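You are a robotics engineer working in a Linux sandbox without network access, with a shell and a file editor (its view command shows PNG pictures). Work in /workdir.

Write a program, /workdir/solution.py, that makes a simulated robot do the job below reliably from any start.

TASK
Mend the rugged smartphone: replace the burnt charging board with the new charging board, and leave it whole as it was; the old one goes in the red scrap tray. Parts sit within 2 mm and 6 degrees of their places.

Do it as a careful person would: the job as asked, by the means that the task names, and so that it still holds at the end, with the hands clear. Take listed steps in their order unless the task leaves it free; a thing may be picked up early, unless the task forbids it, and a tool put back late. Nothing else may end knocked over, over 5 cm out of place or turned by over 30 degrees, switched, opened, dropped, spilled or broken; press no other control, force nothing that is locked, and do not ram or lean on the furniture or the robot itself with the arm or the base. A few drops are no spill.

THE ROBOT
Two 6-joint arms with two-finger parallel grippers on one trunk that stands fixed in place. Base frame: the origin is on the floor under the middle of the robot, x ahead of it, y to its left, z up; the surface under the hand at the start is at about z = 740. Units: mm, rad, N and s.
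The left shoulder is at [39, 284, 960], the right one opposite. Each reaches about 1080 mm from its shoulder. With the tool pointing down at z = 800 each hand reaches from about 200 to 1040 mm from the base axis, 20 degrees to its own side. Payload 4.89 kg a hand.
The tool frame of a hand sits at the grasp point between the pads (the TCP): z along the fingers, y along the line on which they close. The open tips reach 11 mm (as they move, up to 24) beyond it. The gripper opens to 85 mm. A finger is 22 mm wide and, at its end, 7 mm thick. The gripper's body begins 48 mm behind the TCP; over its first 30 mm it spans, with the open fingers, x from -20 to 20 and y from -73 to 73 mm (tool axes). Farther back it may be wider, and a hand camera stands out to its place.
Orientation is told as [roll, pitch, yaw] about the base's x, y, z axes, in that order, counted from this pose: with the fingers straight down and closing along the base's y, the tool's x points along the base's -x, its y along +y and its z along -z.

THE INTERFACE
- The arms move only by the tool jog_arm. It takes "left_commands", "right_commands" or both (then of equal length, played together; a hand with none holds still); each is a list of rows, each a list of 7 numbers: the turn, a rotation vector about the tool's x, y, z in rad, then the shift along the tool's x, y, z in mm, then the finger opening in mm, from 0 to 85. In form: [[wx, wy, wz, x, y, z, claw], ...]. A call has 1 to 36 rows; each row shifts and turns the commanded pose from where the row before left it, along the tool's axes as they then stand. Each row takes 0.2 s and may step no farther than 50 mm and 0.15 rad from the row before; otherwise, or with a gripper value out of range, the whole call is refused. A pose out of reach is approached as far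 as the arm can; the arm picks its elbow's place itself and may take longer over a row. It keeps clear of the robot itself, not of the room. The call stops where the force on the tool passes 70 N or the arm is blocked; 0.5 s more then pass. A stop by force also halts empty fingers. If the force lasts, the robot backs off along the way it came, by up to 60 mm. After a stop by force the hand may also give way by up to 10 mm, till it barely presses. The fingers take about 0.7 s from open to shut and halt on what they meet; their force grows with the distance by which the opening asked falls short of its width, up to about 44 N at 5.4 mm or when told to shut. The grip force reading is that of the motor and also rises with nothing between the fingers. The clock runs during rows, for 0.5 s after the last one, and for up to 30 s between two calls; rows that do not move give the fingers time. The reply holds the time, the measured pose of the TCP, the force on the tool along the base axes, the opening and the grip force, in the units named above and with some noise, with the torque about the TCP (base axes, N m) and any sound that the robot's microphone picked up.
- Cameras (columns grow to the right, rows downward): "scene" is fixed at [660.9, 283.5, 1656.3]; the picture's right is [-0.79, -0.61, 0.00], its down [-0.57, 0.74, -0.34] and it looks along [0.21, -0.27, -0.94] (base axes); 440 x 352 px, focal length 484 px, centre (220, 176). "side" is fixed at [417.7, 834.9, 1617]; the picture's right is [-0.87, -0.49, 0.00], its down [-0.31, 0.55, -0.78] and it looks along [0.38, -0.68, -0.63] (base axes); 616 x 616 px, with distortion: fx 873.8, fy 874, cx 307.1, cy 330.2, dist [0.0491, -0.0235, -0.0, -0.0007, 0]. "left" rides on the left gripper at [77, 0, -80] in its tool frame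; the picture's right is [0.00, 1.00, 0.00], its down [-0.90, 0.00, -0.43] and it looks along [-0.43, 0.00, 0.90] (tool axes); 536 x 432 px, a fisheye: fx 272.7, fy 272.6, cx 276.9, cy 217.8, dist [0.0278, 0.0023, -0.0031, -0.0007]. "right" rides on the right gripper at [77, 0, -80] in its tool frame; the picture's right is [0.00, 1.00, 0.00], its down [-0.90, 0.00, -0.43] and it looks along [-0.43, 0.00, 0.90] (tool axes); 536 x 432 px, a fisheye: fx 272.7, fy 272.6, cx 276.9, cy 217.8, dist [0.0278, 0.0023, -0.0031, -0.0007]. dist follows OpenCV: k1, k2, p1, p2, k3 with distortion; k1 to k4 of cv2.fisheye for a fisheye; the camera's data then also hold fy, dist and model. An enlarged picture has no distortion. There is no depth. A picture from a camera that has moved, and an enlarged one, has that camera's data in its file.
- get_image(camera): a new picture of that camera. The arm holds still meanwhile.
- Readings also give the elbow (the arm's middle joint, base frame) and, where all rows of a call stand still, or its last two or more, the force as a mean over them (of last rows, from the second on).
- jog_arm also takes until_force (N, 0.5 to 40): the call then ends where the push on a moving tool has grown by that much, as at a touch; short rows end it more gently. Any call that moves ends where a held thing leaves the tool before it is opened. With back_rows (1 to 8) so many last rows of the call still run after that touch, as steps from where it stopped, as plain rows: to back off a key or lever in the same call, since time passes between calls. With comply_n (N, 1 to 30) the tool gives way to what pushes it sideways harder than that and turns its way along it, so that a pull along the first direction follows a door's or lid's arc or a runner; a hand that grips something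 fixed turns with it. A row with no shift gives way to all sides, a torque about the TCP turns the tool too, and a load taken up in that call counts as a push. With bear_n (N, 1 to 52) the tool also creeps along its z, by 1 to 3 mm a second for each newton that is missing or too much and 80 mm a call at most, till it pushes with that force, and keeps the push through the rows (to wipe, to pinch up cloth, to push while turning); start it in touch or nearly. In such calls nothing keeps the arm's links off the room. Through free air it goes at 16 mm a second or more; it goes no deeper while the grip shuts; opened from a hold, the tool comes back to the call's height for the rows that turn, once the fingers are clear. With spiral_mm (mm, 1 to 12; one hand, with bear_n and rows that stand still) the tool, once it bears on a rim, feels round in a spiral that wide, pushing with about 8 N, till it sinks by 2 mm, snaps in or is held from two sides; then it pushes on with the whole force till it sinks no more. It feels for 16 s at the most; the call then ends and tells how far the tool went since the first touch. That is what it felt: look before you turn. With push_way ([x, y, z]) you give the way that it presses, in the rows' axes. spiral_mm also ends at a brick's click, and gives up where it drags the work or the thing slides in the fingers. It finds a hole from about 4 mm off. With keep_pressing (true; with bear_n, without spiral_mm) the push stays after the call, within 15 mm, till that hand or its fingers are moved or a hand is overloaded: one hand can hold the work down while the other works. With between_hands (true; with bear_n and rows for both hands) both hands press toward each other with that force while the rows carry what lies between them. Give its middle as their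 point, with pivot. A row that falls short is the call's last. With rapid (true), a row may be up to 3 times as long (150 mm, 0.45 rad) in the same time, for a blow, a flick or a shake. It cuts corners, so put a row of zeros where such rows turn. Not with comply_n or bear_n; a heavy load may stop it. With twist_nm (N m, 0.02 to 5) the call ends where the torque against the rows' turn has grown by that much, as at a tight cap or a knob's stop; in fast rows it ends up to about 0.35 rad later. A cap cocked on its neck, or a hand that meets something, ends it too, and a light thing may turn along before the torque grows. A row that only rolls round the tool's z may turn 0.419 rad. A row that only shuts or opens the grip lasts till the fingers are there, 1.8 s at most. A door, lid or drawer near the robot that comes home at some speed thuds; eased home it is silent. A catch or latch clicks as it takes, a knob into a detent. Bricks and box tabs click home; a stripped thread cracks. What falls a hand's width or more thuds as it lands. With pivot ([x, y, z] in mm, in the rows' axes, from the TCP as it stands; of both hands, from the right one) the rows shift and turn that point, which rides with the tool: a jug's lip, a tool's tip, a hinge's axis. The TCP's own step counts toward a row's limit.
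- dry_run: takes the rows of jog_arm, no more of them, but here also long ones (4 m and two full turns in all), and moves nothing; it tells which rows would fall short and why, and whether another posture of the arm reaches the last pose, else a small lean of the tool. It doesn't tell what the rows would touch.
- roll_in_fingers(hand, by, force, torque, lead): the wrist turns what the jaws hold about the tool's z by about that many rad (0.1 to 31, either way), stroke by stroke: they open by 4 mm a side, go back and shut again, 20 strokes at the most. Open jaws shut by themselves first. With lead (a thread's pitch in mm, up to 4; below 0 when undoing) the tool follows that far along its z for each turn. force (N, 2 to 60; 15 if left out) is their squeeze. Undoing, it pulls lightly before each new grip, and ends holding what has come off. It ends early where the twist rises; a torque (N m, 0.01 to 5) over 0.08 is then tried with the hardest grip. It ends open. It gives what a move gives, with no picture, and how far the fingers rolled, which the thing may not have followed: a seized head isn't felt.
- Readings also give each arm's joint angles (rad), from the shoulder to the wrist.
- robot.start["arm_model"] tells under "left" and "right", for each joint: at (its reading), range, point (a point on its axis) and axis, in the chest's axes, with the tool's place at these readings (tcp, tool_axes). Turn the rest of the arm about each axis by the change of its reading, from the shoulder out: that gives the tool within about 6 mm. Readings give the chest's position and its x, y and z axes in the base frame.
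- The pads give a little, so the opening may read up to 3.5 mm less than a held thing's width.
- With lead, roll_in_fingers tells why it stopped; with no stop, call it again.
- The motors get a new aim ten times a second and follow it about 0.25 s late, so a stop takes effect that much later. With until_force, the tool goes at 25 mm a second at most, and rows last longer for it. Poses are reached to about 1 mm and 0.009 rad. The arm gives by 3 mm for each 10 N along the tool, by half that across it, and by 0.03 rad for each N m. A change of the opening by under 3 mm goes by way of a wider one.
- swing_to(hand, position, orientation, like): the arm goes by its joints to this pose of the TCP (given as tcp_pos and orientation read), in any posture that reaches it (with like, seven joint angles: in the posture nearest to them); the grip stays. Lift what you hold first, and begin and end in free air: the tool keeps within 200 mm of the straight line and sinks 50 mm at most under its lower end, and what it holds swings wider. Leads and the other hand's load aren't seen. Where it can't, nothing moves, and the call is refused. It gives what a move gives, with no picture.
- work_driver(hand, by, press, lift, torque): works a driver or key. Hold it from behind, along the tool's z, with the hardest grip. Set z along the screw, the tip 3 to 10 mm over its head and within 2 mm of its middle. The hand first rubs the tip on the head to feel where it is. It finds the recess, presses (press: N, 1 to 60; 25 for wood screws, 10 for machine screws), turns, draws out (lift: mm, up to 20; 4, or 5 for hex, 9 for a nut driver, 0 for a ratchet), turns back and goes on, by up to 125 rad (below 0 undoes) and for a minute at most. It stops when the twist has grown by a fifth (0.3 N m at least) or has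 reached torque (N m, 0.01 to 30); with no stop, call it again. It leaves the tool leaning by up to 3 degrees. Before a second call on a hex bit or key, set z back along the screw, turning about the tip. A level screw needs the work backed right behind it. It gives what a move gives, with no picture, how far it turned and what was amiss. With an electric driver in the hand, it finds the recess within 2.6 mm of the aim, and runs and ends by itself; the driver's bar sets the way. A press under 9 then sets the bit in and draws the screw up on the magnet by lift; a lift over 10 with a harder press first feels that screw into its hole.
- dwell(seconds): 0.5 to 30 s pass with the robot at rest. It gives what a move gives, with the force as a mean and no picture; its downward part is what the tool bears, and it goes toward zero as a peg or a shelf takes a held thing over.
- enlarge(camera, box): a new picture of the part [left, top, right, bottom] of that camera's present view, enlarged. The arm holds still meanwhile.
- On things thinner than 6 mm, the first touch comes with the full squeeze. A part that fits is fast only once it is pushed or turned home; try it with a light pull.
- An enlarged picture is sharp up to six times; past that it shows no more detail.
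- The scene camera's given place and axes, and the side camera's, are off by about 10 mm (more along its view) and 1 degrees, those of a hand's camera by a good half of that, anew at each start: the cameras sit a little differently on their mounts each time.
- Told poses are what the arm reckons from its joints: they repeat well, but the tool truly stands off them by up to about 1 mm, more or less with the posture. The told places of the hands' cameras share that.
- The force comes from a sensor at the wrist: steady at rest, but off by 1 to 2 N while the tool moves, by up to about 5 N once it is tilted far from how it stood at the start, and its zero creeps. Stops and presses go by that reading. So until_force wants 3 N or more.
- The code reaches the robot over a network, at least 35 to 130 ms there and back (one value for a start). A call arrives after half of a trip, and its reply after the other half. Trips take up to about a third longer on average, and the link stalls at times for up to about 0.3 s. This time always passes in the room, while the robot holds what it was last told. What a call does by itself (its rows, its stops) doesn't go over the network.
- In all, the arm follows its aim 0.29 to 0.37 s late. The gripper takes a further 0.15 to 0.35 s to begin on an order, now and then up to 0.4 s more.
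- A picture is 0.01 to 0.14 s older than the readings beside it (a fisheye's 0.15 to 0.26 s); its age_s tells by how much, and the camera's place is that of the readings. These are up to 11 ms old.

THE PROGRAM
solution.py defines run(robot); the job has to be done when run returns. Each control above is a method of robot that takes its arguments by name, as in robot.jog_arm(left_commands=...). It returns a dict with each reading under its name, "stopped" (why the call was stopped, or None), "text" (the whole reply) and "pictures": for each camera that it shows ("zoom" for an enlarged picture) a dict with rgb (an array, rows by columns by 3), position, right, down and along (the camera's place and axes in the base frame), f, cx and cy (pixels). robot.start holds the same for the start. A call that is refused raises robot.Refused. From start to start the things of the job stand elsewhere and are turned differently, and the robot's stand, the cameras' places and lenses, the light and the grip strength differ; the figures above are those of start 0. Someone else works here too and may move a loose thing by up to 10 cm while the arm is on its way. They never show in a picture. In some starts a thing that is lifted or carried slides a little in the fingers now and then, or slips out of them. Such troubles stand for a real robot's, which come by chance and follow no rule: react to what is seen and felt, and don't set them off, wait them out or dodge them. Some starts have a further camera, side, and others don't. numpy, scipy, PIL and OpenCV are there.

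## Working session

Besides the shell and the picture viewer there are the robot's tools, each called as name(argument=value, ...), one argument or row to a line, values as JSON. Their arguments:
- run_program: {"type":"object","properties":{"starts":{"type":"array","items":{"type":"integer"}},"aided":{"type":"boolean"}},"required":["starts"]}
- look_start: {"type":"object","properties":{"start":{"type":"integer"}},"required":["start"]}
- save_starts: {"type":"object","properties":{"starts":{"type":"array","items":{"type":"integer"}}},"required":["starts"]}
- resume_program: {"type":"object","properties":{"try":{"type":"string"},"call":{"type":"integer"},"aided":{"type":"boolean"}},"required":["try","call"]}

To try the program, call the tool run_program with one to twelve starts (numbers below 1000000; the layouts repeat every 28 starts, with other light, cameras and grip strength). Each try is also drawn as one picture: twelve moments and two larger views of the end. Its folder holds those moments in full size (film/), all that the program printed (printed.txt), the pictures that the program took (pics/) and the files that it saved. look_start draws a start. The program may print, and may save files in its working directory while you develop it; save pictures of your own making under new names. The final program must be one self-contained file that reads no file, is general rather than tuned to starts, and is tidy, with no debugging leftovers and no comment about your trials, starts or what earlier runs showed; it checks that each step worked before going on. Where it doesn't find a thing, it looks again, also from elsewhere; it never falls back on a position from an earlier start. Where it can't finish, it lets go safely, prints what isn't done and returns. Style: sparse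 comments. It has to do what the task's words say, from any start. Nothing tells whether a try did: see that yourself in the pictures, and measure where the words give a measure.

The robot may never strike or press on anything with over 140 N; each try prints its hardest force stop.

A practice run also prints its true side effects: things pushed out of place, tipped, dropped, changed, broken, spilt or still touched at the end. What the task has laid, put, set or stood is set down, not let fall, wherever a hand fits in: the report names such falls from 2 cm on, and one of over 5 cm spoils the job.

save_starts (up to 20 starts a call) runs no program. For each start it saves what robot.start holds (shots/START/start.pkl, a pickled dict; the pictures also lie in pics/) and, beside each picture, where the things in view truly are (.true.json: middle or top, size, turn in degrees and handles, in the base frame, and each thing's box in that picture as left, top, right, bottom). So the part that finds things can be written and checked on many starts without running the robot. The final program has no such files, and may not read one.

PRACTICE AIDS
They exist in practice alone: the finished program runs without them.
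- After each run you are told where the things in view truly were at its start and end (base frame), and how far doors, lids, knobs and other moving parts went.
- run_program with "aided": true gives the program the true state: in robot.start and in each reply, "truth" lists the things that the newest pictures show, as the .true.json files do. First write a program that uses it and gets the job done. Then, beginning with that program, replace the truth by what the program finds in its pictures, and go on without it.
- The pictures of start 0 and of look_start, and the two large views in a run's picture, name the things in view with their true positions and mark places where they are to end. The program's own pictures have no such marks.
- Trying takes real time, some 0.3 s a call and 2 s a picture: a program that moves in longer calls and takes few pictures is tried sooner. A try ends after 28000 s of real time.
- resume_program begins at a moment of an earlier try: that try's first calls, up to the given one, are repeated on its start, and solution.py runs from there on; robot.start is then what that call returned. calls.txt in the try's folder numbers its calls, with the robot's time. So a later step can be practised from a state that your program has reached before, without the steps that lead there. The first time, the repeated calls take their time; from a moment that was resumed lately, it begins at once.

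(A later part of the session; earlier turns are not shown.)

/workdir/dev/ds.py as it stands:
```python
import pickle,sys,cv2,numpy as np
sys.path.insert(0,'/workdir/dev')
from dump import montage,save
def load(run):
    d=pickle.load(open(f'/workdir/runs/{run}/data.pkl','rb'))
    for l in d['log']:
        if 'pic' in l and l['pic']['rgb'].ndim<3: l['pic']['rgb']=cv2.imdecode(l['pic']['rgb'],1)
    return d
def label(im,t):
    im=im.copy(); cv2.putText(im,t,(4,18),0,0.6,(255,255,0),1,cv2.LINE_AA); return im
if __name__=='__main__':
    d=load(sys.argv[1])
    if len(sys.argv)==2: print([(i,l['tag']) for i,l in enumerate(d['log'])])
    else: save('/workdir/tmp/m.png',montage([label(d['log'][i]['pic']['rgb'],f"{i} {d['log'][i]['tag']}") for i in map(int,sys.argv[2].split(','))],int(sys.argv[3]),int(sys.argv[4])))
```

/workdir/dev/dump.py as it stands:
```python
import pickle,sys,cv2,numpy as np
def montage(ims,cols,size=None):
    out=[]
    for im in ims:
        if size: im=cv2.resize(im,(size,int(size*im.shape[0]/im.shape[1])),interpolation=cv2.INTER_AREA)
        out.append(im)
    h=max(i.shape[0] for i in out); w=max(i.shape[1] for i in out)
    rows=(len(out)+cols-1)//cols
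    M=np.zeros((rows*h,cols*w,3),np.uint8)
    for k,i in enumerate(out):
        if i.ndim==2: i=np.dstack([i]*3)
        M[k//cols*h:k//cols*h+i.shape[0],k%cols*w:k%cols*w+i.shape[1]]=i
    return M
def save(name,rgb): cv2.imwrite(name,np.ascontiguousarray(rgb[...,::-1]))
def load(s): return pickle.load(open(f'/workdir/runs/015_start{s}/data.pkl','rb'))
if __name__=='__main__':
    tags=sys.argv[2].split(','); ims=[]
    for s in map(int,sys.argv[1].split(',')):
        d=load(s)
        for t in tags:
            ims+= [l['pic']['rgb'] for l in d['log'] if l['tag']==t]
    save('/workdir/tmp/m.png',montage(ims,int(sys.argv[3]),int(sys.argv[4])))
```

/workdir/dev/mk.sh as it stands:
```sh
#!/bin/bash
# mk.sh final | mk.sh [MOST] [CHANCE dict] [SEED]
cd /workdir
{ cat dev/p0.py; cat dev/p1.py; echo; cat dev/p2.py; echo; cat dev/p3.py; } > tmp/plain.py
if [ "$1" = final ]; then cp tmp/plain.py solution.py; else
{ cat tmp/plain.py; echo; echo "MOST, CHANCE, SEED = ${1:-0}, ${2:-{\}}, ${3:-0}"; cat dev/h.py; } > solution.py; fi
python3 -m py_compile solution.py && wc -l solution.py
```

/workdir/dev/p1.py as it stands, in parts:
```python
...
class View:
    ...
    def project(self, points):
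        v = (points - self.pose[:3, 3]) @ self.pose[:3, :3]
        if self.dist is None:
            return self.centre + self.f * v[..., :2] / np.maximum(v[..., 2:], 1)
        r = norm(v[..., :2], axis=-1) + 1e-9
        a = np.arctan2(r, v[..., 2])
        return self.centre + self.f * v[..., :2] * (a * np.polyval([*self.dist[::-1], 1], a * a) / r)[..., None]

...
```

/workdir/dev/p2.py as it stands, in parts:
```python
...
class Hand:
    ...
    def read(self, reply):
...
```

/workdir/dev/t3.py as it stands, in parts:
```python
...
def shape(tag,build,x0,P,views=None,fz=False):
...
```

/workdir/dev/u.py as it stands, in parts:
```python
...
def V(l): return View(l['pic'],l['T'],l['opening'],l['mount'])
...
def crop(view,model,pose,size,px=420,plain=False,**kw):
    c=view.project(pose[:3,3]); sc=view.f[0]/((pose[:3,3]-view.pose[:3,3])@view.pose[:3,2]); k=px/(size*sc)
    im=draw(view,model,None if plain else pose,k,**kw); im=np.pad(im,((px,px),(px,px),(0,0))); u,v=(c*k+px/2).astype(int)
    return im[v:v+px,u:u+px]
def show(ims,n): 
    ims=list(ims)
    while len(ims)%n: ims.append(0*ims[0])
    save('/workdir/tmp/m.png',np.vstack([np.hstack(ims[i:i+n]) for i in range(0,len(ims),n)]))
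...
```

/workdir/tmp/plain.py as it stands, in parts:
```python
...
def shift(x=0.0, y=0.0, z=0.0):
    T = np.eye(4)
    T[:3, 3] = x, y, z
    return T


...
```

```bash
cd /workdir && cat dev/h.py dev/u.py dev/drops.sh dev/odd.sh
```

```text
# ---------------- development harness ----------------
import os, pickle, time, traceback, zlib
_run = run
np.set_printoptions(precision=2, suppress=True, linewidth=220)
NAMES = {'corner guard': 'corner guard', 'back cover': 'back cover', 'link cable': 'link cable', 'loudspeaker': 'loudspeaker',
         'burnt charging board': 'burnt charging board', 'new charging board': 'charging board', 'pin block': 'pin block',
         'cover rest': 'cover rest', 'scrap tray': 'red scrap tray', 'phone': 'rugged phone frame'}
S = dict(depth=0, t=0.0, truth=[], calls=0, log=[], tag='', drops=0, carries=0)
T0 = time.time()
NOTES = open('notes.txt', 'w')


def say(*a):
    print(f"{S['calls']:4d} {S['t']:6.1f} {time.time() - T0:4.0f} " + '  ' * S['depth'], *a, file=NOTES, flush=True)


def brief(v):
    if isinstance(v, Thing): return v.name
    if isinstance(v, Grasp): return f'G({brief(v.pose @ DOWN)} w{v.width:.0f} {v.worth:.2f})'
    if isinstance(v, Place): return f'P({v.base.name})'
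    if isinstance(v, Fit): return f'F({brief(v.pose)} sh{v.share:.2f} sc{v.score:.0f})'
    if isinstance(v, View): return 'V'
    if isinstance(v, np.ndarray) and v.shape == (4, 4):
        if v[2, 2] < -0.6 and False: v = v @ DOWN
        return '[%.1f %.1f %.1f|%.0f %.0f %.0f]' % (*v[:3, 3], *np.degrees(spin(v)))
    if isinstance(v, np.ndarray): return str(v.round(1).tolist())
    if isinstance(v, (list, tuple)): return '(' + ' '.join(brief(x) for x in v[:4]) + ('..' if len(v) > 4 else '') + ')'
    if isinstance(v, float): return f'{v:.2f}'
    return str(v)


def versus(thing, pose):
    name = NAMES.get(thing.name.rstrip(' 1234'))
    c = apply(pose, (thing.points.min(0) + thing.points.max(0)) / 2)
    cands = [t for t in S['truth'] if t['name'] == name]
    if not cands: return ''
    t = min(cands, key=lambda t: norm(np.subtract(t.get('centre', t.get('top'))[:2], c[:2])))
    e = c - t.get('centre', t.get('top'))
    if 'centre' not in t or name == 'rugged phone frame': e[2] = 0
    return f" {'!!' if norm(e) > 2 else ''}err {e.round(1).tolist()} true {t.get('centre', t.get('top'))} yaw {t['yaw'] + 90} tilt {t.get('tilt')} (mine {math.degrees(heading(pose)):.0f} {math.degrees(tilt(pose)):.0f})"


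class Proxy:
    def __init__(self, robot):
        self.robot, self.start, self.Refused = robot, robot.start, robot.Refused

    def __getattr__(self, name):
        def call(*a, **k):
            r = getattr(self.robot, name)(*a, **k)
            S['calls'] += 1
            S['t'], S['force'] = r.get('time_s', S['t']), r.get('left_force', S.get('force'))
            if name in ('get_image', 'enlarge'):
                S['truth'] = r.get('truth', [])
            heard = [l for l in r.get('text', '').split('\n') if l.startswith('heard')]
            if (r.get('stopped') and 'as much as was asked' not in r['stopped']) or heard:
                say('.', str(r.get('stopped')).split(': ')[-1][:60], heard or '', r['left_tcp_pos'], r['left_force'], r['left_opening'])
            return r
        return call


def traced(cls, name, quiet=False):
    f = getattr(cls, name)

    def g(self, *a, **k):
        if not quiet: say(f'> {name}', *map(brief, a))
        S['depth'] += 1
        t0 = time.process_time()
        old, S['tag'] = S['tag'], f'{name} {a[0].name}' if a and isinstance(a[0], Thing) else S['tag']
        try:
            r = f(self, *a, **k)
        except BaseException as e:
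            say('x', name, repr(e))
            raise
        finally:
            S['depth'] -= 1
            S['tag'] = old
        extra = ''
        if a and isinstance(a[0], Thing):
            if name in ('glance', 'examine', 'find', 'locate') and a[0].pose is not None: extra = brief(a[0].pose) + versus(a[0], a[0].pose)
            if name == 'in_hand': extra = 'moved ' + brief(a[1].pose @ inv(r.pose)) + versus(a[0], self.hand.pose @ inv(r.pose))
            if name == 'identify': extra = versus(a[0], r.pose)
        if name == 'gauge' and r: extra = f'table {self.table:.1f} mount {self.mount[:3, 3]} {np.degrees(spin(self.mount))} ' + brief(self.phone.pose) + versus(self.phone, self.phone.pose)
        dt = time.process_time() - t0
        say(f'< {name}', a[0].name if quiet and a and isinstance(a[0], Thing) else '', brief(r) if r is not None else '', extra, f'cpu {dt:.1f}' if dt > 1 else '')
        return r
    setattr(cls, name, g)


for _n in ('gauge', 'examine', 'find', 'bring', 'deliver', 'pick', 'press', 'set_aside'):
    if hasattr(Repair, _n): traced(Repair, _n)
for _n in ('glance', 'identify', 'in_hand', 'plan', 'free_spots'):
    if hasattr(Repair, _n): traced(Repair, _n, True)

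_fit = fit
def fit(model, views, pose, freedom, reach=4.0, axes=np.eye(4)):
    r = _fit(model, views, pose, freedom, reach, axes)
    if S['tag'].split(' ')[0] in ('glance', 'in_hand'): say('fit', brief(r))
    return r

_View = View.__init__
def _init(self, picture, tool, opening, mount):
    _View(self, picture, tool, opening, mount)
    pic = dict(picture); pic['rgb'] = cv2.imencode('.png', pic['rgb'])[1]
    S['log'].append(dict(tag=f"{S['calls']} {S['tag']}", pic=pic, T=tool.copy(), opening=opening, mount=mount.copy(), truth=S['truth'], poses={t.name: t.pose for t in S['job'].things} if 'job' in S else {}))
View.__init__ = _init

_centre, _feel = Hand.centre, Hand.feel
def centre(self, goal):
    if self.holds is not None and S['drops'] < MOST and S['rng'].random() < 0.15 * CHANCE.get(S['tag'][8:].rstrip(' 1234'), 0):
        S['drops'] += 1
        say('#### DROP at hover')
        self.grip(self.holds + 12); self.grip(0)
        raise Upset
    _centre(self, goal)
    S['goal'], S['f0'], S['off0'] = goal, np.array(S['force']), (self.pose - goal)[:2, 3]
def feel(self, z, force=3):
    r = _feel(self, z, force)
    if S['tag'].startswith('deliver') and 'goal' in S:
        say('feel', S['tag'][8:], r, self.sound, 'dz %.1f' % (self.pose[2, 3] - z), 'before', S['off0'], 'after', (self.pose - S['goal'])[:2, 3], 'df', np.array(S['force']) - S['f0'])
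    return r
Hand.centre, Hand.feel = centre, feel

_travel = Repair.travel
def _drop(self, goal, stay_up=False, **options):
    hand = self.hand
    if hand.holds is not None and S['tag'].startswith('deliver'):
        S['carries'] += 1
        name = S['tag'][8:]
        if S['drops'] < MOST and S['rng'].random() < CHANCE.get(name.rstrip(' 1234'), 0):
            S['drops'] += 1
            real = hand.play
            def play(rows, **k):
                i = int(S['rng'].integers(0, max(1, len(rows) - 5)))
                say('#### DROP', name, 'row', i, 'of', len(rows))
                rows = rows[:i] + [r[:6] + [min(85.0, hand.holds + 12)] for r in rows[i:i + 5]]
                hand.holds = None
                real(rows)
                real([[0.0] * 7])
                raise Upset
            hand.play = play
            try:
                return _travel(self, goal, stay_up, **options)
            finally:
                del hand.play
    return _travel(self, goal, stay_up, **options)
Repair.travel = _drop


_steps = Repair.steps
def steps(self):
    S['job'] = self
    return _steps(self)
Repair.steps = steps


def run(robot):
    S['rng'] = np.random.default_rng(zlib.crc32(robot.start['pictures']['left']['rgb'].tobytes()) + SEED)
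    try:
        _run(Proxy(robot))
    except BaseException:
        say(traceback.format_exc())
        print(traceback.format_exc()[-700:])
    finally:
        print('calls', S['calls'], 't', S['t'], 'cpu', round(time.process_time()), 'drops', S['drops'])
        pickle.dump(dict(log=S['log']), open('data.pkl', 'wb'))
import sys,pickle; sys.path.insert(0,'/workdir/dev')
from ds import *
exec(''.join(open(f'/workdir/dev/{f}.py').read() for f in ('p0','p1','p2','p3')))
np.set_printoptions(precision=2,suppress=True,linewidth=200)
def V(l): return View(l['pic'],l['T'],l['opening'],l['mount'])
def at(d,*calls): return [V(l) for l in d['log'] if int(l['tag'].split()[0]) in calls]
def draw(view,model,pose,k=2,reach=0.8,gain=1.5):
    im=cv2.resize(np.clip(view.rgb*gain,0,255).astype(np.uint8),None,fx=k,fy=k,interpolation=cv2.INTER_CUBIC)
    if pose is None: return im
    for b in model:
        uv=view.project(apply(pose,b.points)); h=cv2.convexHull(uv.astype(np.float32))[:,0]
        cv2.polylines(im,[np.round(((h+.5)*k-.5)*16).astype(np.int32)],True,(0,255,255),1,cv2.LINE_AA,4)
    for line in outlines(view,model,pose):
        e=Edge(view,pose,*line,reach); o=e.offsets()
        for q in (e.uv+e.n/(e.n**2).sum(1)[:,None]*o[:,None])[np.isfinite(o)]: cv2.circle(im,tuple(np.round(((q+.5)*k-.5)*16).astype(int)),24,(255,0,255),-1,cv2.LINE_AA,4)
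    return im
def crop(view,model,pose,size,px=420,plain=False,**kw):
    c=view.project(pose[:3,3]); sc=view.f[0]/((pose[:3,3]-view.pose[:3,3])@view.pose[:3,2]); k=px/(size*sc)
    im=draw(view,model,None if plain else pose,k,**kw); im=np.pad(im,((px,px),(px,px),(0,0))); u,v=(c*k+px/2).astype(int)
    return im[v:v+px,u:u+px]
def show(ims,n): 
    ims=list(ims)
    while len(ims)%n: ims.append(0*ims[0])
    save('/workdir/tmp/m.png',np.vstack([np.hstack(ims[i:i+n]) for i in range(0,len(ims),n)]))
def br(v): return '[%.1f %.1f %.1f|%.1f %.1f %.1f]' % (*v[:3, 3], *np.degrees(spin(v)))
def job(k=0):
    class R: start=pickle.load(open(f'/workdir/shots/{k}/start.pkl','rb'))
    return Repair(R)
#!/bin/bash
# one line per drop and per result of a search
grep "DROP\|held thing\|< examine\|< find\|x bring\|x find\|< plan\|< pick   \|> press" $1/notes.txt | grep -v "w[0-9]* 1.00" | awk '/DROP|held thing/{p=1} p' | sed 's/  */ /g; s/corner guard/guard/; s/charging //; s/cpu.*//' | cut -d' ' -f2,5- | cut -c1-${2:-150}
#!/bin/bash
# odd.sh RUNDIR : only the unusual lines
grep -v "fit F\|> pick\|> deliver\|< deliver\|< bring\|heard: pop\|heard: snap\| feel " $1/notes.txt | awk '/> bring/{b=$0; next} /< glance.*True/ && !/!!/{next} /< in_hand/ && !/!!/ {next} /< plan.*w[0-9]+ 1.00/{next} /< pick  G/{next} {if(b){print b; b=""} print}' | cut -c1-${2:-200}
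```

```bash
cd /workdir && dev/mk.sh final && cp solution.py tmp/fallback1.py && dev/drops.sh runs/025_start1 | tail -50
```

```text
1016 solution.py
260 < examine False [782.7 99.8 763.5|0 -0 -0] !!err [-1.3, -0.2, -2.0] true [784.0, 100.0, 768.0] yaw 0.0 tilt 0 (mine -0 0) 
266 < examine False [782.7 99.8 763.5|0 -0 -0] !!err [-1.3, -0.2, -2.0] true [784.0, 100.0, 768.0] yaw 0.0 tilt 0 (mine -0 0) 
276 < examine False [782.7 99.8 763.5|0 -0 -0] !!err [-1.3, -0.2, -2.0] true [784.0, 100.0, 768.0] yaw 0.0 tilt 0 (mine -0 0) 
286 < examine False [782.7 99.8 763.5|0 -0 -0] !!err [-1.3, -0.2, -2.0] true [784.0, 100.0, 768.0] yaw 0.0 tilt 0 (mine -0 0) 
292 < examine False [782.7 99.8 763.5|0 -0 -0] !!err [-1.3, -0.2, -2.0] true [784.0, 100.0, 768.0] yaw 0.0 tilt 0 (mine -0 0) 
302 < examine True [831.7 75.6 768.8|91 83 -52] !!err [47.7, -26.6, -0.3] true [784.0, 100.0, 768.0] yaw 0.0 tilt 0 (mine -92 116) 
302 < find [831.7 75.6 768.8|91 83 -52] !!err [47.7, -26.6, -0.3] true [784.0, 100.0, 768.0] yaw 0.0 tilt 0 (mine -92 116) 
304 < plan loudspeaker (G([-29.3 0.0 2.5|-69 -69 69] w5 0.85) P(mat) [814.7 -34.4 6.0|69 69 -69]) 
316 < pick 
322 < examine True [832.0 75.6 768.8|88 87 -55] !!err [48.0, -26.7, -0.3] true [784.0, 100.0, 768.0] yaw 0.0 tilt 0 (mine -90 115) 
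324 < plan loudspeaker (G([-27.0 0.0 1.3|-0 -99 -0] w26 0.55) P(mat) [815.0 -34.4 4.7|0 51 0]) 
332 < pick 
338 < examine True [826.7 76.7 772.0|58 57 -76] !!err [42.7, -25.7, 4.7] true [784.0, 100.0, 768.0] yaw 0.0 tilt 0 (mine -90 74) 
340 < plan loudspeaker (G([-19.5 0.0 12.4|0 -63 0] w26 0.95) P(mat) [815.7 -36.3 4.7|0 51 0]) 
350 < pick 
356 < examine True [822.6 77.0 772.7|56 58 -78] !!err [38.6, -25.4, 5.4] true [784.0, 100.0, 768.0] yaw 0.0 tilt 0 (mine -91 74) 
358 < plan loudspeaker (G([-18.5 0.0 15.9|-82 0 160] w26 0.88) P(mat) [814.6 -36.0 4.7|-77 0 162]) 
364 < pick 
370 < examine True [819.1 76.9 772.4|57 58 -76] !!err [35.1, -25.5, 5.1] true [784.0, 100.0, 768.0] yaw 0.0 tilt 0 (mine -90 74) 
372 < plan loudspeaker (G([-19.6 0.0 11.7|-117 0 137] w26 0.95) P(mat) [814.1 -36.1 4.7|40 40 -83]) 
378 < pick 
384 < examine True [818.8 76.7 772.0|57 57 -76] !!err [34.7, -25.7, 4.7] true [784.0, 100.0, 768.0] yaw 0.0 tilt 0 (mine -90 74) 
386 < plan loudspeaker (G([-19.5 0.0 12.4|0 -63 0] w26 0.55) P(mat) [813.8 -36.3 4.7|0 51 0]) 
397 < pick 
403 < examine True [814.1 76.6 772.5|57 57 -76] !!err [30.0, -25.8, 5.2] true [784.0, 100.0, 768.0] yaw 0.0 tilt 0 (mine -90 74) 
405 < plan loudspeaker (G([-18.3 0.0 15.0|0 -36 0] w26 0.94) P(mat) [815.1 -36.4 4.7|-20 48 42]) 
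412 < pick 
418 < examine True [818.2 76.7 772.3|57 58 -77] !!err [34.2, -25.7, 5.0] true [784.0, 100.0, 768.0] yaw 0.0 tilt 0 (mine -90 74) 
420 < plan loudspeaker (G([-18.5 0.0 15.9|-82 0 160] w26 0.48) P(mat) [813.2 -36.3 4.7|-77 0 162]) 
427 < pick 
433 < examine True [818.4 76.8 772.4|57 58 -77] !!err [34.4, -25.6, 5.1] true [784.0, 100.0, 768.0] yaw 0.0 tilt 0 (mine -90 74) 
441 < pick 
447 < examine True [814.1 77.0 773.2|56 59 -79] !!err [30.1, -25.4, 5.9] true [784.0, 100.0, 768.0] yaw 0.0 tilt 0 (mine -91 74) 
449 < plan loudspeaker (G([-20.8 0.0 10.0|-0 -90 -0] w26 0.54) P(mat) [815.1 -36.0 4.7|0 51 0]) 
458 < pick 
464 < examine False [814.1 77.0 773.2|56 59 -79] !!err [30.1, -25.4, 5.9] true [784.0, 100.0, 768.0] yaw 0.0 tilt 0 (mine -91 74) 
474 < examine False [814.1 77.0 773.2|56 59 -79] !!err [30.1, -25.4, 5.9] true [784.0, 100.0, 768.0] yaw 0.0 tilt 0 (mine -91 74) 
480 < examine False [814.1 77.0 773.2|56 59 -79] !!err [30.1, -25.4, 5.9] true [784.0, 100.0, 768.0] yaw 0.0 tilt 0 (mine -91 74) 
490 < examine False [814.1 77.0 773.2|56 59 -79] !!err [30.1, -25.4, 5.9] true [784.0, 100.0, 768.0] yaw 0.0 tilt 0 (mine -91 74) 
496 < examine False [814.1 77.0 773.2|56 59 -79] !!err [30.1, -25.4, 5.9] true [784.0, 100.0, 768.0] yaw 0.0 tilt 0 (mine -91 74) 
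506 < examine False [814.1 77.0 773.2|56 59 -79] !!err [30.1, -25.4, 5.9] true [784.0, 100.0, 768.0] yaw 0.0 tilt 0 (mine -91 74) 
512 < examine False [814.1 77.0 773.2|56 59 -79] !!err [30.1, -25.4, 5.9] true [784.0, 100.0, 768.0] yaw 0.0 tilt 0 (mine -91 74) 
522 < examine True [854.1 -40.4 754.1|-153 0 94] !!err [67.9, -140.4, -15.0] true [784.0, 100.0, 768.0] yaw 0.0 tilt 0 (mine 180 117) 
522 < find [854.1 -40.4 754.1|-153 0 94] !!err [67.9, -140.4, -15.0] true [784.0, 100.0, 768.0] yaw 0.0 tilt 0 (mine 180 117) 
524 < plan loudspeaker (G([-21.2 0.0 0.3|-146 0 106] w26 0.96) P(mat) [813.1 -39.4 6.0|101 42 -101]) 
532 < pick 
538 < examine False [854.1 -40.4 754.1|-153 0 94] !!err [67.9, -140.4, -15.0] true [784.0, 100.0, 768.0] yaw 0.0 tilt 0 (mine 180 117) 
548 < examine True [923.1 -72.7 761.3|-139 1 115] !!err [136.7, -172.7, -7.2] true [784.0, 100.0, 768.0] yaw 0.0 tilt 0 (mine 179 101) 
548 < find [923.1 -72.7 761.3|-139 1 115] !!err [136.7, -172.7, -7.2] true [784.0, 100.0, 768.0] yaw 0.0 tilt 0 (mine 179 101) 
548 x bring Stuck('the loudspeaker would not stay in its place')
```

run_program(
  starts=[28,29,30,31],
)

```text
start 28: the program ran to its end; ended at 595 s after 390 calls; force stops 0; side effects: none; picture: runs/026_start28/film.png
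truly, at the start (base frame, mm): charging board middle [736.0, -25.0, 753.0], turned -55.0 degrees; back cover middle [787.0, 100.0, 774.0], turned -90.0 degrees; rugged phone frame middle [787.0, 100.0, 763.0], turned -90.0 degrees; camera module middle [828.0, 112.0, 768.0], turned -90.0 degrees; corner guard middle [847.0, 123.0, 774.0], turned -90.0 degrees; corner guard middle [847.0, 77.0, 774.0], turned -90.0 degrees; corner guard middle [727.0, 123.0, 774.0], turned -90.0 degrees; corner guard middle [727.0, 77.0, 774.0], turned -90.0 degrees; red scrap tray top [912.0, -70.0, 744.0], turned -90.0 degrees; cover rest middle [747.0, 345.0, 745.0], turned -90.0 degrees; spares rest middle [736.0, -25.0, 745.0], turned -55.0 degrees; pin block middle [822.0, -90.0, 745.0], turned -90.0 degrees
truly, at the end (base frame, mm): phone battery middle [781.0, 100.0, 761.0], turned -90.0 degrees; charging board middle [738.0, 100.0, 762.0], turned -91.0 degrees; back cover middle [787.0, 100.0, 774.0], turned -90.0 degrees; rugged phone frame middle [787.0, 100.0, 763.0], turned -90.0 degrees; main board middle [826.0, 100.0, 761.0], turned -90.0 degrees; camera module middle [828.0, 112.0, 768.0], turned -90.0 degrees; loudspeaker middle [734.0, 100.0, 766.0], turned -91.0 degrees; link cable middle [780.0, 95.0, 767.0], turned -90.0 degrees; corner guard middle [847.0, 123.0, 774.0], turned -90.0 degrees; corner guard middle [847.0, 77.0, 774.0], turned -90.0 degrees; corner guard middle [727.0, 123.0, 774.0], turned -90.0 degrees; corner guard middle [727.0, 77.0, 774.0], turned -90.0 degrees; burnt charging board middle [911.0, -71.0, 746.0], turned -89.0 degrees; red scrap tray top [912.0, -70.0, 744.0], turned -90.0 degrees; spares rest middle [736.0, -25.0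, 745.0], turned -55.0 degrees; scrap tray middle [912.0, -70.0, 752.0], turned -90.0 degrees
Done: the new charging board is in, the phone is closed and the burnt board is in the scrap tray.

start 29: the program ran to its end; ended at 613 s after 377 calls; force stops 0; side effects: none; picture: runs/026_start29/film.png
truly, at the start (base frame, mm): charging board middle [706.0, 1.0, 753.0], turned -82.0 degrees; back cover middle [837.0, 100.0, 774.0], turned -90.0 degrees; rugged phone frame middle [837.0, 100.0, 763.0], turned -90.0 degrees; camera module middle [878.0, 112.0, 768.0], turned -90.0 degrees; corner guard middle [897.0, 123.0, 774.0], turned -90.0 degrees; corner guard middle [897.0, 77.0, 774.0], turned -90.0 degrees; corner guard middle [777.0, 123.0, 774.0], turned -90.0 degrees; corner guard middle [777.0, 77.0, 774.0], turned -90.0 degrees; red scrap tray top [962.0, -70.0, 744.0], turned -90.0 degrees; spares rest middle [706.0, 1.0, 745.0], turned -82.0 degrees; pin block middle [872.0, -90.0, 745.0], turned -90.0 degrees; yellow lead middle [731.0, -467.0, 742.0]
truly, at the end (base frame, mm): phone battery middle [831.0, 100.0, 761.0], turned -90.0 degrees; charging board middle [788.0, 99.0, 762.0], turned -90.0 degrees; back cover middle [837.0, 100.0, 774.0], turned -90.0 degrees; rugged phone frame middle [837.0, 100.0, 763.0], turned -90.0 degrees; main board middle [876.0, 100.0, 761.0], turned -90.0 degrees; camera module middle [878.0, 112.0, 768.0], turned -90.0 degrees; loudspeaker middle [784.0, 100.0, 766.0], turned -90.0 degrees; link cable middle [830.0, 95.0, 767.0], turned -90.0 degrees; corner guard middle [897.0, 123.0, 774.0], turned -90.0 degrees; corner guard middle [897.0, 77.0, 774.0], turned -90.0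 degrees; corner guard middle [777.0, 123.0, 774.0], turned -90.0 degrees; corner guard middle [777.0, 77.0, 774.0], turned -90.0 degrees; burnt charging board middle [962.0, -70.0, 746.0], turned -99.0 degrees; red scrap tray top [962.0, -70.0, 744.0], turned -90.0 degrees; scrap tray middle [962.0, -70.0, 752.0], turned -90.0 degrees; leaflet middle [1121.0, 49.0, 873.0], turned -89.0 degrees
Done: the new charging board is in, the phone is closed and the burnt board is in the scrap tray.

start 30: the program ran to its end; ended at 637 s after 403 calls; force stops 0; side effects: none; picture: runs/026_start30/film.png
truly, at the start (base frame, mm): charging board middle [715.0, 37.0, 753.0], turned -59.0 degrees; back cover middle [837.0, 150.0, 774.0], turned -90.0 degrees; rugged phone frame middle [837.0, 150.0, 763.0], turned -90.0 degrees; camera module middle [878.0, 162.0, 768.0], turned -90.0 degrees; corner guard middle [897.0, 173.0, 774.0], turned -90.0 degrees; corner guard middle [897.0, 127.0, 774.0], turned -90.0 degrees; corner guard middle [777.0, 173.0, 774.0], turned -90.0 degrees; corner guard middle [777.0, 127.0, 774.0], turned -90.0 degrees; red scrap tray top [962.0, -20.0, 744.0], turned -90.0 degrees; yellow lead middle [731.0, -417.0, 742.0]; cover rest middle [797.0, 395.0, 745.0], turned -90.0 degrees; spares rest middle [715.0, 37.0, 745.0], turned -59.0 degrees; pin block middle [872.0, -40.0, 745.0], turned -90.0 degrees; yellow small plug middle [849.0, -394.0, 744.0], turned -90.0 degrees; yellow wide plug middle [849.0, -442.0, 744.0], turned -90.0 degrees; loan phone middle [976.0, -355.0, 773.0], turned -90.0 degrees
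truly, at the end (base frame, mm): phone battery middle [831.0, 150.0, 761.0], turned -90.0 degrees; charging board middle [788.0, 150.0, 762.0], turned -90.0 degrees; back cover middle [837.0, 150.0, 774.0], turned -90.0 degrees; rugged phone frame middle [837.0, 150.0, 763.0], turned -90.0 degrees; main board middle [876.0, 150.0, 761.0], turned -90.0 degrees; camera module middle [878.0, 162.0, 768.0], turned -90.0 degrees; loudspeaker middle [784.0, 150.0, 766.0], turned -90.0 degrees; link cable middle [830.0, 145.0, 767.0], turned -90.0 degrees; corner guard middle [897.0, 173.0, 774.0], turned -90.0 degrees; corner guard middle [897.0, 127.0, 774.0], turned -90.0 degrees; corner guard middle [777.0, 173.0, 774.0], turned -90.0 degrees; corner guard middle [777.0, 127.0, 774.0], turned -90.0 degrees; burnt charging board middle [962.0, -20.0, 746.0], turned -89.0 degrees; red scrap tray top [962.0, -20.0, 744.0], turned -90.0 degrees; scrap tray middle [962.0, -20.0, 752.0], turned -90.0 degrees; pin block middle [872.0, -40.0, 745.0], turned -90.0 degrees
Done: the new charging board is in, the phone is closed and the burnt board is in the scrap tray.

start 31: the program ran to its end; ended at 641 s after 394 calls; force stops 0; side effects: none; picture: runs/026_start31/film.png
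truly, at the start (base frame, mm): charging board middle [775.0, -98.0, 753.0], turned -127.0 degrees; back cover middle [837.0, 50.0, 774.0], turned -90.0 degrees; rugged phone frame middle [837.0, 50.0, 763.0], turned -90.0 degrees; camera module middle [878.0, 62.0, 768.0], turned -90.0 degrees; corner guard middle [897.0, 73.0, 774.0], turned -90.0 degrees; corner guard middle [897.0, 27.0, 774.0], turned -90.0 degrees; corner guard middle [777.0, 73.0, 774.0], turned -90.0 degrees; corner guard middle [777.0, 27.0, 774.0], turned -90.0 degrees; red scrap tray top [962.0, -120.0, 744.0], turned -90.0 degrees; cover rest middle [797.0, 295.0, 745.0], turned -90.0 degrees; spares rest middle [775.0, -98.0, 745.0], turned -127.0 degrees; pin block middle [872.0, -140.0, 745.0], turned -90.0 degrees; yellow lead middle [731.0, -517.0, 742.0]; yellow small plug middle [849.0, -494.0, 744.0], turned -90.0 degrees
truly, at the end (base frame, mm): phone battery middle [831.0, 50.0, 761.0], turned -90.0 degrees; charging board middle [788.0, 50.0, 762.0], turned -90.0 degrees; back cover middle [837.0, 49.0, 774.0], turned -90.0 degrees; rugged phone frame middle [837.0, 50.0, 763.0], turned -90.0 degrees; main board middle [876.0, 50.0, 761.0], turned -90.0 degrees; camera module middle [878.0, 62.0, 768.0], turned -90.0 degrees; loudspeaker middle [784.0, 50.0, 766.0], turned -90.0 degrees; link cable middle [830.0, 45.0, 767.0], turned -90.0 degrees; corner guard middle [897.0, 73.0, 774.0], turned -91.0 degrees; corner guard middle [897.0, 27.0, 774.0], turned -90.0 degrees; corner guard middle [777.0, 73.0, 774.0], turned -90.0 degrees; corner guard middle [777.0, 27.0, 774.0], turned -90.0 degrees; burnt charging board middle [963.0, -121.0, 746.0], turned -110.0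 degrees; red scrap tray top [962.0, -120.0, 744.0], turned -90.0 degrees; scrap tray middle [962.0, -120.0, 752.0], turned -90.0 degrees; leaflet middle [1122.0, -7.0, 873.0], turned -90.0 degrees
Done: the new charging board is in, the phone is closed and the burnt board is in the scrap tray.
```

```bash
cd /workdir && cat dev/ds.py | head -40 && grep -n "DROP" runs/025_start1/notes.txt && grep -n -A25 "DROP loudspeaker" runs/025_start1/notes.txt | cut -c1-220 | head -60
```

```text
import pickle,sys,cv2,numpy as np
sys.path.insert(0,'/workdir/dev')
from dump import montage,save
def load(run):
    d=pickle.load(open(f'/workdir/runs/{run}/data.pkl','rb'))
    for l in d['log']:
        if 'pic' in l and l['pic']['rgb'].ndim<3: l['pic']['rgb']=cv2.imdecode(l['pic']['rgb'],1)
    return d
def label(im,t):
    im=im.copy(); cv2.putText(im,t,(4,18),0,0.6,(255,255,0),1,cv2.LINE_AA); return im
if __name__=='__main__':
    d=load(sys.argv[1])
    if len(sys.argv)==2: print([(i,l['tag']) for i,l in enumerate(d['log'])])
    else: save('/workdir/tmp/m.png',montage([label(d['log'][i]['pic']['rgb'],f"{i} {d['log'][i]['tag']}") for i in map(int,sys.argv[2].split(','))],int(sys.argv[3]),int(sys.argv[4])))
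61:  79  141.7  206      #### DROP corner guard 3 row 10 of 17
115: 138  242.9  340      #### DROP back cover row 5 of 19
133: 157  290.9  427      #### DROP back cover row 10 of 16
156: 183  341.7  487      #### DROP at hover
179: 205  384.6  547      #### DROP link cable row 0 of 13
196: 224  424.5  594      #### DROP link cable row 7 of 13
219: 248  470.4  647      #### DROP loudspeaker row 1 of 11
219: 248  470.4  647      #### DROP loudspeaker row 1 of 11
220- 250  474.2  651      x deliver Upset()
221- 250  474.2  651    > set_aside loudspeaker
222- 250  474.2  651    < set_aside    
223- 250  474.2  651    > find loudspeaker [804.1, 130.5, 781.7]
224- 254  480.2  660      < identify loudspeaker F([768.6 107.2 777.6|-18 40 -10] sh0.53 sc16)  !!err [-13.7, 7.8, 11.4] true [784.0, 100.0, 768.0] yaw 0.0 tilt 0 (mine -3 44) 
225- 254  480.2  661      < identify loudspeaker F([846.9 109.0 767.2|176 -3 -0] sh0.90 sc14)  !!err [62.9, 8.8, -3.3] true [784.0, 100.0, 768.0] yaw 0.0 tilt 0 (mine 178 176) 
226- 254  480.2  663      < identify loudspeaker F([765.2 121.9 773.0|-2 87 -2] sh0.64 sc27)  !!err [-16.3, 21.9, 5.1] true [784.0, 100.0, 768.0] yaw 0.0 tilt 0 (mine 0 87) 
227- 254  480.2  665      < identify loudspeaker F([850.3 89.5 754.9|1 -1 0] sh0.64 sc0)  !!err [66.3, -10.6, -10.6] true [784.0, 100.0, 768.0] yaw 0.0 tilt 0 (mine 0 2) 
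228- 254  480.2  665      > examine loudspeaker [765.2 121.9 773.0|-2 87 -2]
229- 260  496.2  684        < identify loudspeaker F([767.5 124.2 775.5|123 106 1] sh0.30 sc-13)  !!err [-16.0, 23.7, 5.2] true [784.0, 100.0, 768.0] yaw 0.0 tilt 0 (mine -97 162) cpu 1.8
230- 260  496.2  684      < examine  False [782.7 99.8 763.5|0 -0 -0] !!err [-1.3, -0.2, -2.0] true [784.0, 100.0, 768.0] yaw 0.0 tilt 0 (mine -0 0) cpu 2.1
231- 260  496.2  684      > examine loudspeaker [768.6 107.2 777.6|-18 40 -10]
232- 266  508.7  704        < identify loudspeaker F([774.7 111.2 779.1|153 -12 -86] sh0.50 sc-1)  !!err [-11.4, 11.2, 9.8] true [784.0, 100.0, 768.0] yaw 0.0 tilt 0 (mine 175 121) cpu 2.0
233- 266  508.7  704      < examine  False [782.7 99.8 763.5|0 -0 -0] !!err [-1.3, -0.2, -2.0] true [784.0, 100.0, 768.0] yaw 0.0 tilt 0 (mine -0 0) cpu 2.4
234- 270  515.4  713      < identify loudspeaker F([843.1 129.7 753.5|60 -69 80] sh0.79 sc17)  !!err [59.1, 27.2, -14.2] true [784.0, 100.0, 768.0] yaw 0.0 tilt 0 (mine 92 82) 
235- 270  515.4  714      < identify loudspeaker F([767.3 106.5 757.3|-12 86 -7] sh0.63 sc-12)  !!err [-14.2, 6.7, -10.6] true [784.0, 100.0, 768.0] yaw 0.0 tilt 0 (mine 3 87) 
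236- 270  515.4  715      < identify loudspeaker F([796.0 107.1 777.8|-7 22 -3] sh0.63 sc-10)  !!err [12.9, 7.3, 12.1] true [784.0, 100.0, 768.0] yaw 0.0 tilt 0 (mine -1 23) 
237- 270  515.4  716      < identify loudspeaker F([782.0 103.0 761.5|-18 -17 86] sh0.37 sc-5)  !!err [-2.9, 3.0, -4.2] true [784.0, 100.0, 768.0] yaw 0.0 tilt 0 (mine 87 22) 
238- 270  515.4  716      > examine loudspeaker [843.1 129.7 753.5|60 -69 80]
239- 276  529.5  733        < identify loudspeaker F([844.5 130.3 764.4|84 -84 58] sh0.52 sc-11)  !!err [60.5, 28.0, -4.5] true [784.0, 100.0, 768.0] yaw 0.0 tilt 0 (mine 90 111) cpu 1.7
240- 276  529.5  733      < examine  False [782.7 99.8 763.5|0 -0 -0] !!err [-1.3, -0.2, -2.0] true [784.0, 100.0, 768.0] yaw 0.0 tilt 0 (mine -0 0) cpu 2.0
241- 280  537.7  744      < identify loudspeaker F([681.1 35.8 778.3|132 -117 2] sh0.49 sc-31)  !!err [-102.9, -64.4, 7.8] true [784.0, 100.0, 768.0] yaw 0.0 tilt 0 (mine 97 176) 
242- 280  537.7  746      < identify loudspeaker F([761.6 84.0 769.7|-86 -76 63] sh0.47 sc7)  !!err [-24.8, -15.9, 1.0] true [784.0, 100.0, 768.0] yaw 0.0 tilt 0 (mine -111 105) 
243- 280  537.7  747      < identify loudspeaker F([748.0 125.1 771.7|40 40 82] sh0.76 sc9)  !!err [-34.1, 25.1, 5.3] true [784.0, 100.0, 768.0] yaw 0.0 tilt 0 (mine 88 51) 
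244- 280  537.7  748      < identify loudspeaker F([742.4 129.1 779.6|-6 45 -10] sh0.64 sc-0)  !!err [-39.8, 29.2, 13.4] true [784.0, 100.0, 768.0] yaw 0.0 tilt 0 (mine -7 46) 
```

```bash
cd /workdir && cat > dev/t9.py <<'E'
exec(open('/workdir/dev/u.py').read())
ims=[]
for run in ('025_start1','025_start7','025_start12','025_start16','025_start18','025_start4'):
    d=load(run)
    ls=[l for l in d['log'] if 'loudspeaker' in l['tag'] and l['tag'].split()[1] in('examine',)]
    n=0
    for l in ls:
        t=[t for t in l['truth'] if t['name']=='loudspeaker']
        if not t: continue
        t=t[0]; v=V(l); c=np.array(t['centre'])
        uv=v.project(c)
        if np.all(uv>100) and np.all(uv<np.array(v.rgb.shape[1::-1])-100):
            print(run,l['tag'],t['centre'],t['yaw'],t.get('tilt'),v.rgb.shape)
            ims.append(label(crop(v,[],shift(*c),50,px=300,plain=True),run[4:]+' '+l['tag'].split()[0]))
            n+=1
            if n==6: break
    while len(ims)%6: ims.append(0*ims[0])
show(ims,6)
E
python3 dev/t9.py
```

```text
025_start1 256 examine loudspeaker [784.0, 100.0, 768.0] -90.0 0 (536, 536, 3)
025_start1 258 examine loudspeaker [784.0, 100.0, 768.0] -90.0 0 (536, 536, 3)
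025_start1 260 examine loudspeaker [784.0, 100.0, 768.0] -90.0 0 (536, 536, 3)
025_start1 262 examine loudspeaker [784.0, 100.0, 768.0] -90.0 0 (536, 536, 3)
025_start1 264 examine loudspeaker [784.0, 100.0, 768.0] -90.0 0 (536, 536, 3)
025_start1 266 examine loudspeaker [784.0, 100.0, 768.0] -90.0 0 (536, 536, 3)
025_start7 263 examine loudspeaker [733.0, 150.0, 768.0] -91.0 0 (536, 536, 3)
025_start7 265 examine loudspeaker [733.0, 150.0, 768.0] -91.0 0 (536, 536, 3)
025_start7 267 examine loudspeaker [733.0, 150.0, 768.0] -91.0 0 (536, 536, 3)
025_start7 321 examine loudspeaker [733.0, 150.0, 768.0] -91.0 0 (536, 536, 3)
025_start7 323 examine loudspeaker [733.0, 150.0, 768.0] -91.0 0 (536, 536, 3)
025_start7 325 examine loudspeaker [733.0, 150.0, 768.0] -91.0 0 (536, 536, 3)
025_start12 246 examine loudspeaker [783.0, 50.0, 768.0] -90.0 0 (536, 536, 3)
025_start12 248 examine loudspeaker [783.0, 50.0, 768.0] -90.0 0 (536, 536, 3)
025_start12 250 examine loudspeaker [783.0, 50.0, 768.0] -90.0 0 (536, 536, 3)
025_start16 302 examine loudspeaker [787.0, 85.0, 766.0] -74.0 14 (536, 536, 3)
025_start16 304 examine loudspeaker [787.0, 85.0, 766.0] -74.0 14 (536, 536, 3)
025_start16 306 examine loudspeaker [787.0, 85.0, 766.0] -74.0 14 (536, 536, 3)
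025_start16 321 examine loudspeaker [788.0, 85.0, 766.0] -60.0 21 (536, 536, 3)
025_start16 323 examine loudspeaker [788.0, 85.0, 766.0] -60.0 21 (536, 536, 3)
025_start16 325 examine loudspeaker [788.0, 85.0, 766.0] -60.0 21 (536, 536, 3)
025_start18 380 examine loudspeaker [696.0, 115.0, 766.0] -83.0 0 (536, 536, 3)
025_start18 382 examine loudspeaker [696.0, 115.0, 766.0] -83.0 0 (536, 536, 3)
025_start18 384 examine loudspeaker [696.0, 115.0, 766.0] -83.0 0 (536, 536, 3)
025_start18 386 examine loudspeaker [696.0, 115.0, 766.0] -83.0 0 (536, 536, 3)
025_start18 390 examine loudspeaker [696.0, 115.0, 766.0] -83.0 0 (536, 536, 3)
025_start18 398 examine loudspeaker [696.0, 115.0, 766.0] -83.0 0 (536, 536, 3)
025_start4 224 examine loudspeaker [734.0, 50.0, 768.0] -91.0 0 (536, 536, 3)
025_start4 226 examine loudspeaker [734.0, 50.0, 768.0] -91.0 0 (536, 536, 3)
025_start4 228 examine loudspeaker [734.0, 50.0, 768.0] -91.0 0 (536, 536, 3)
025_start4 230 examine loudspeaker [734.0, 50.0, 768.0] -91.0 0 (536, 536, 3)
025_start4 232 examine loudspeaker [734.0, 50.0, 768.0] -91.0 0 (536, 536, 3)
025_start4 240 examine loudspeaker [734.0, 50.0, 768.0] -91.0 0 (536, 536, 3)
```

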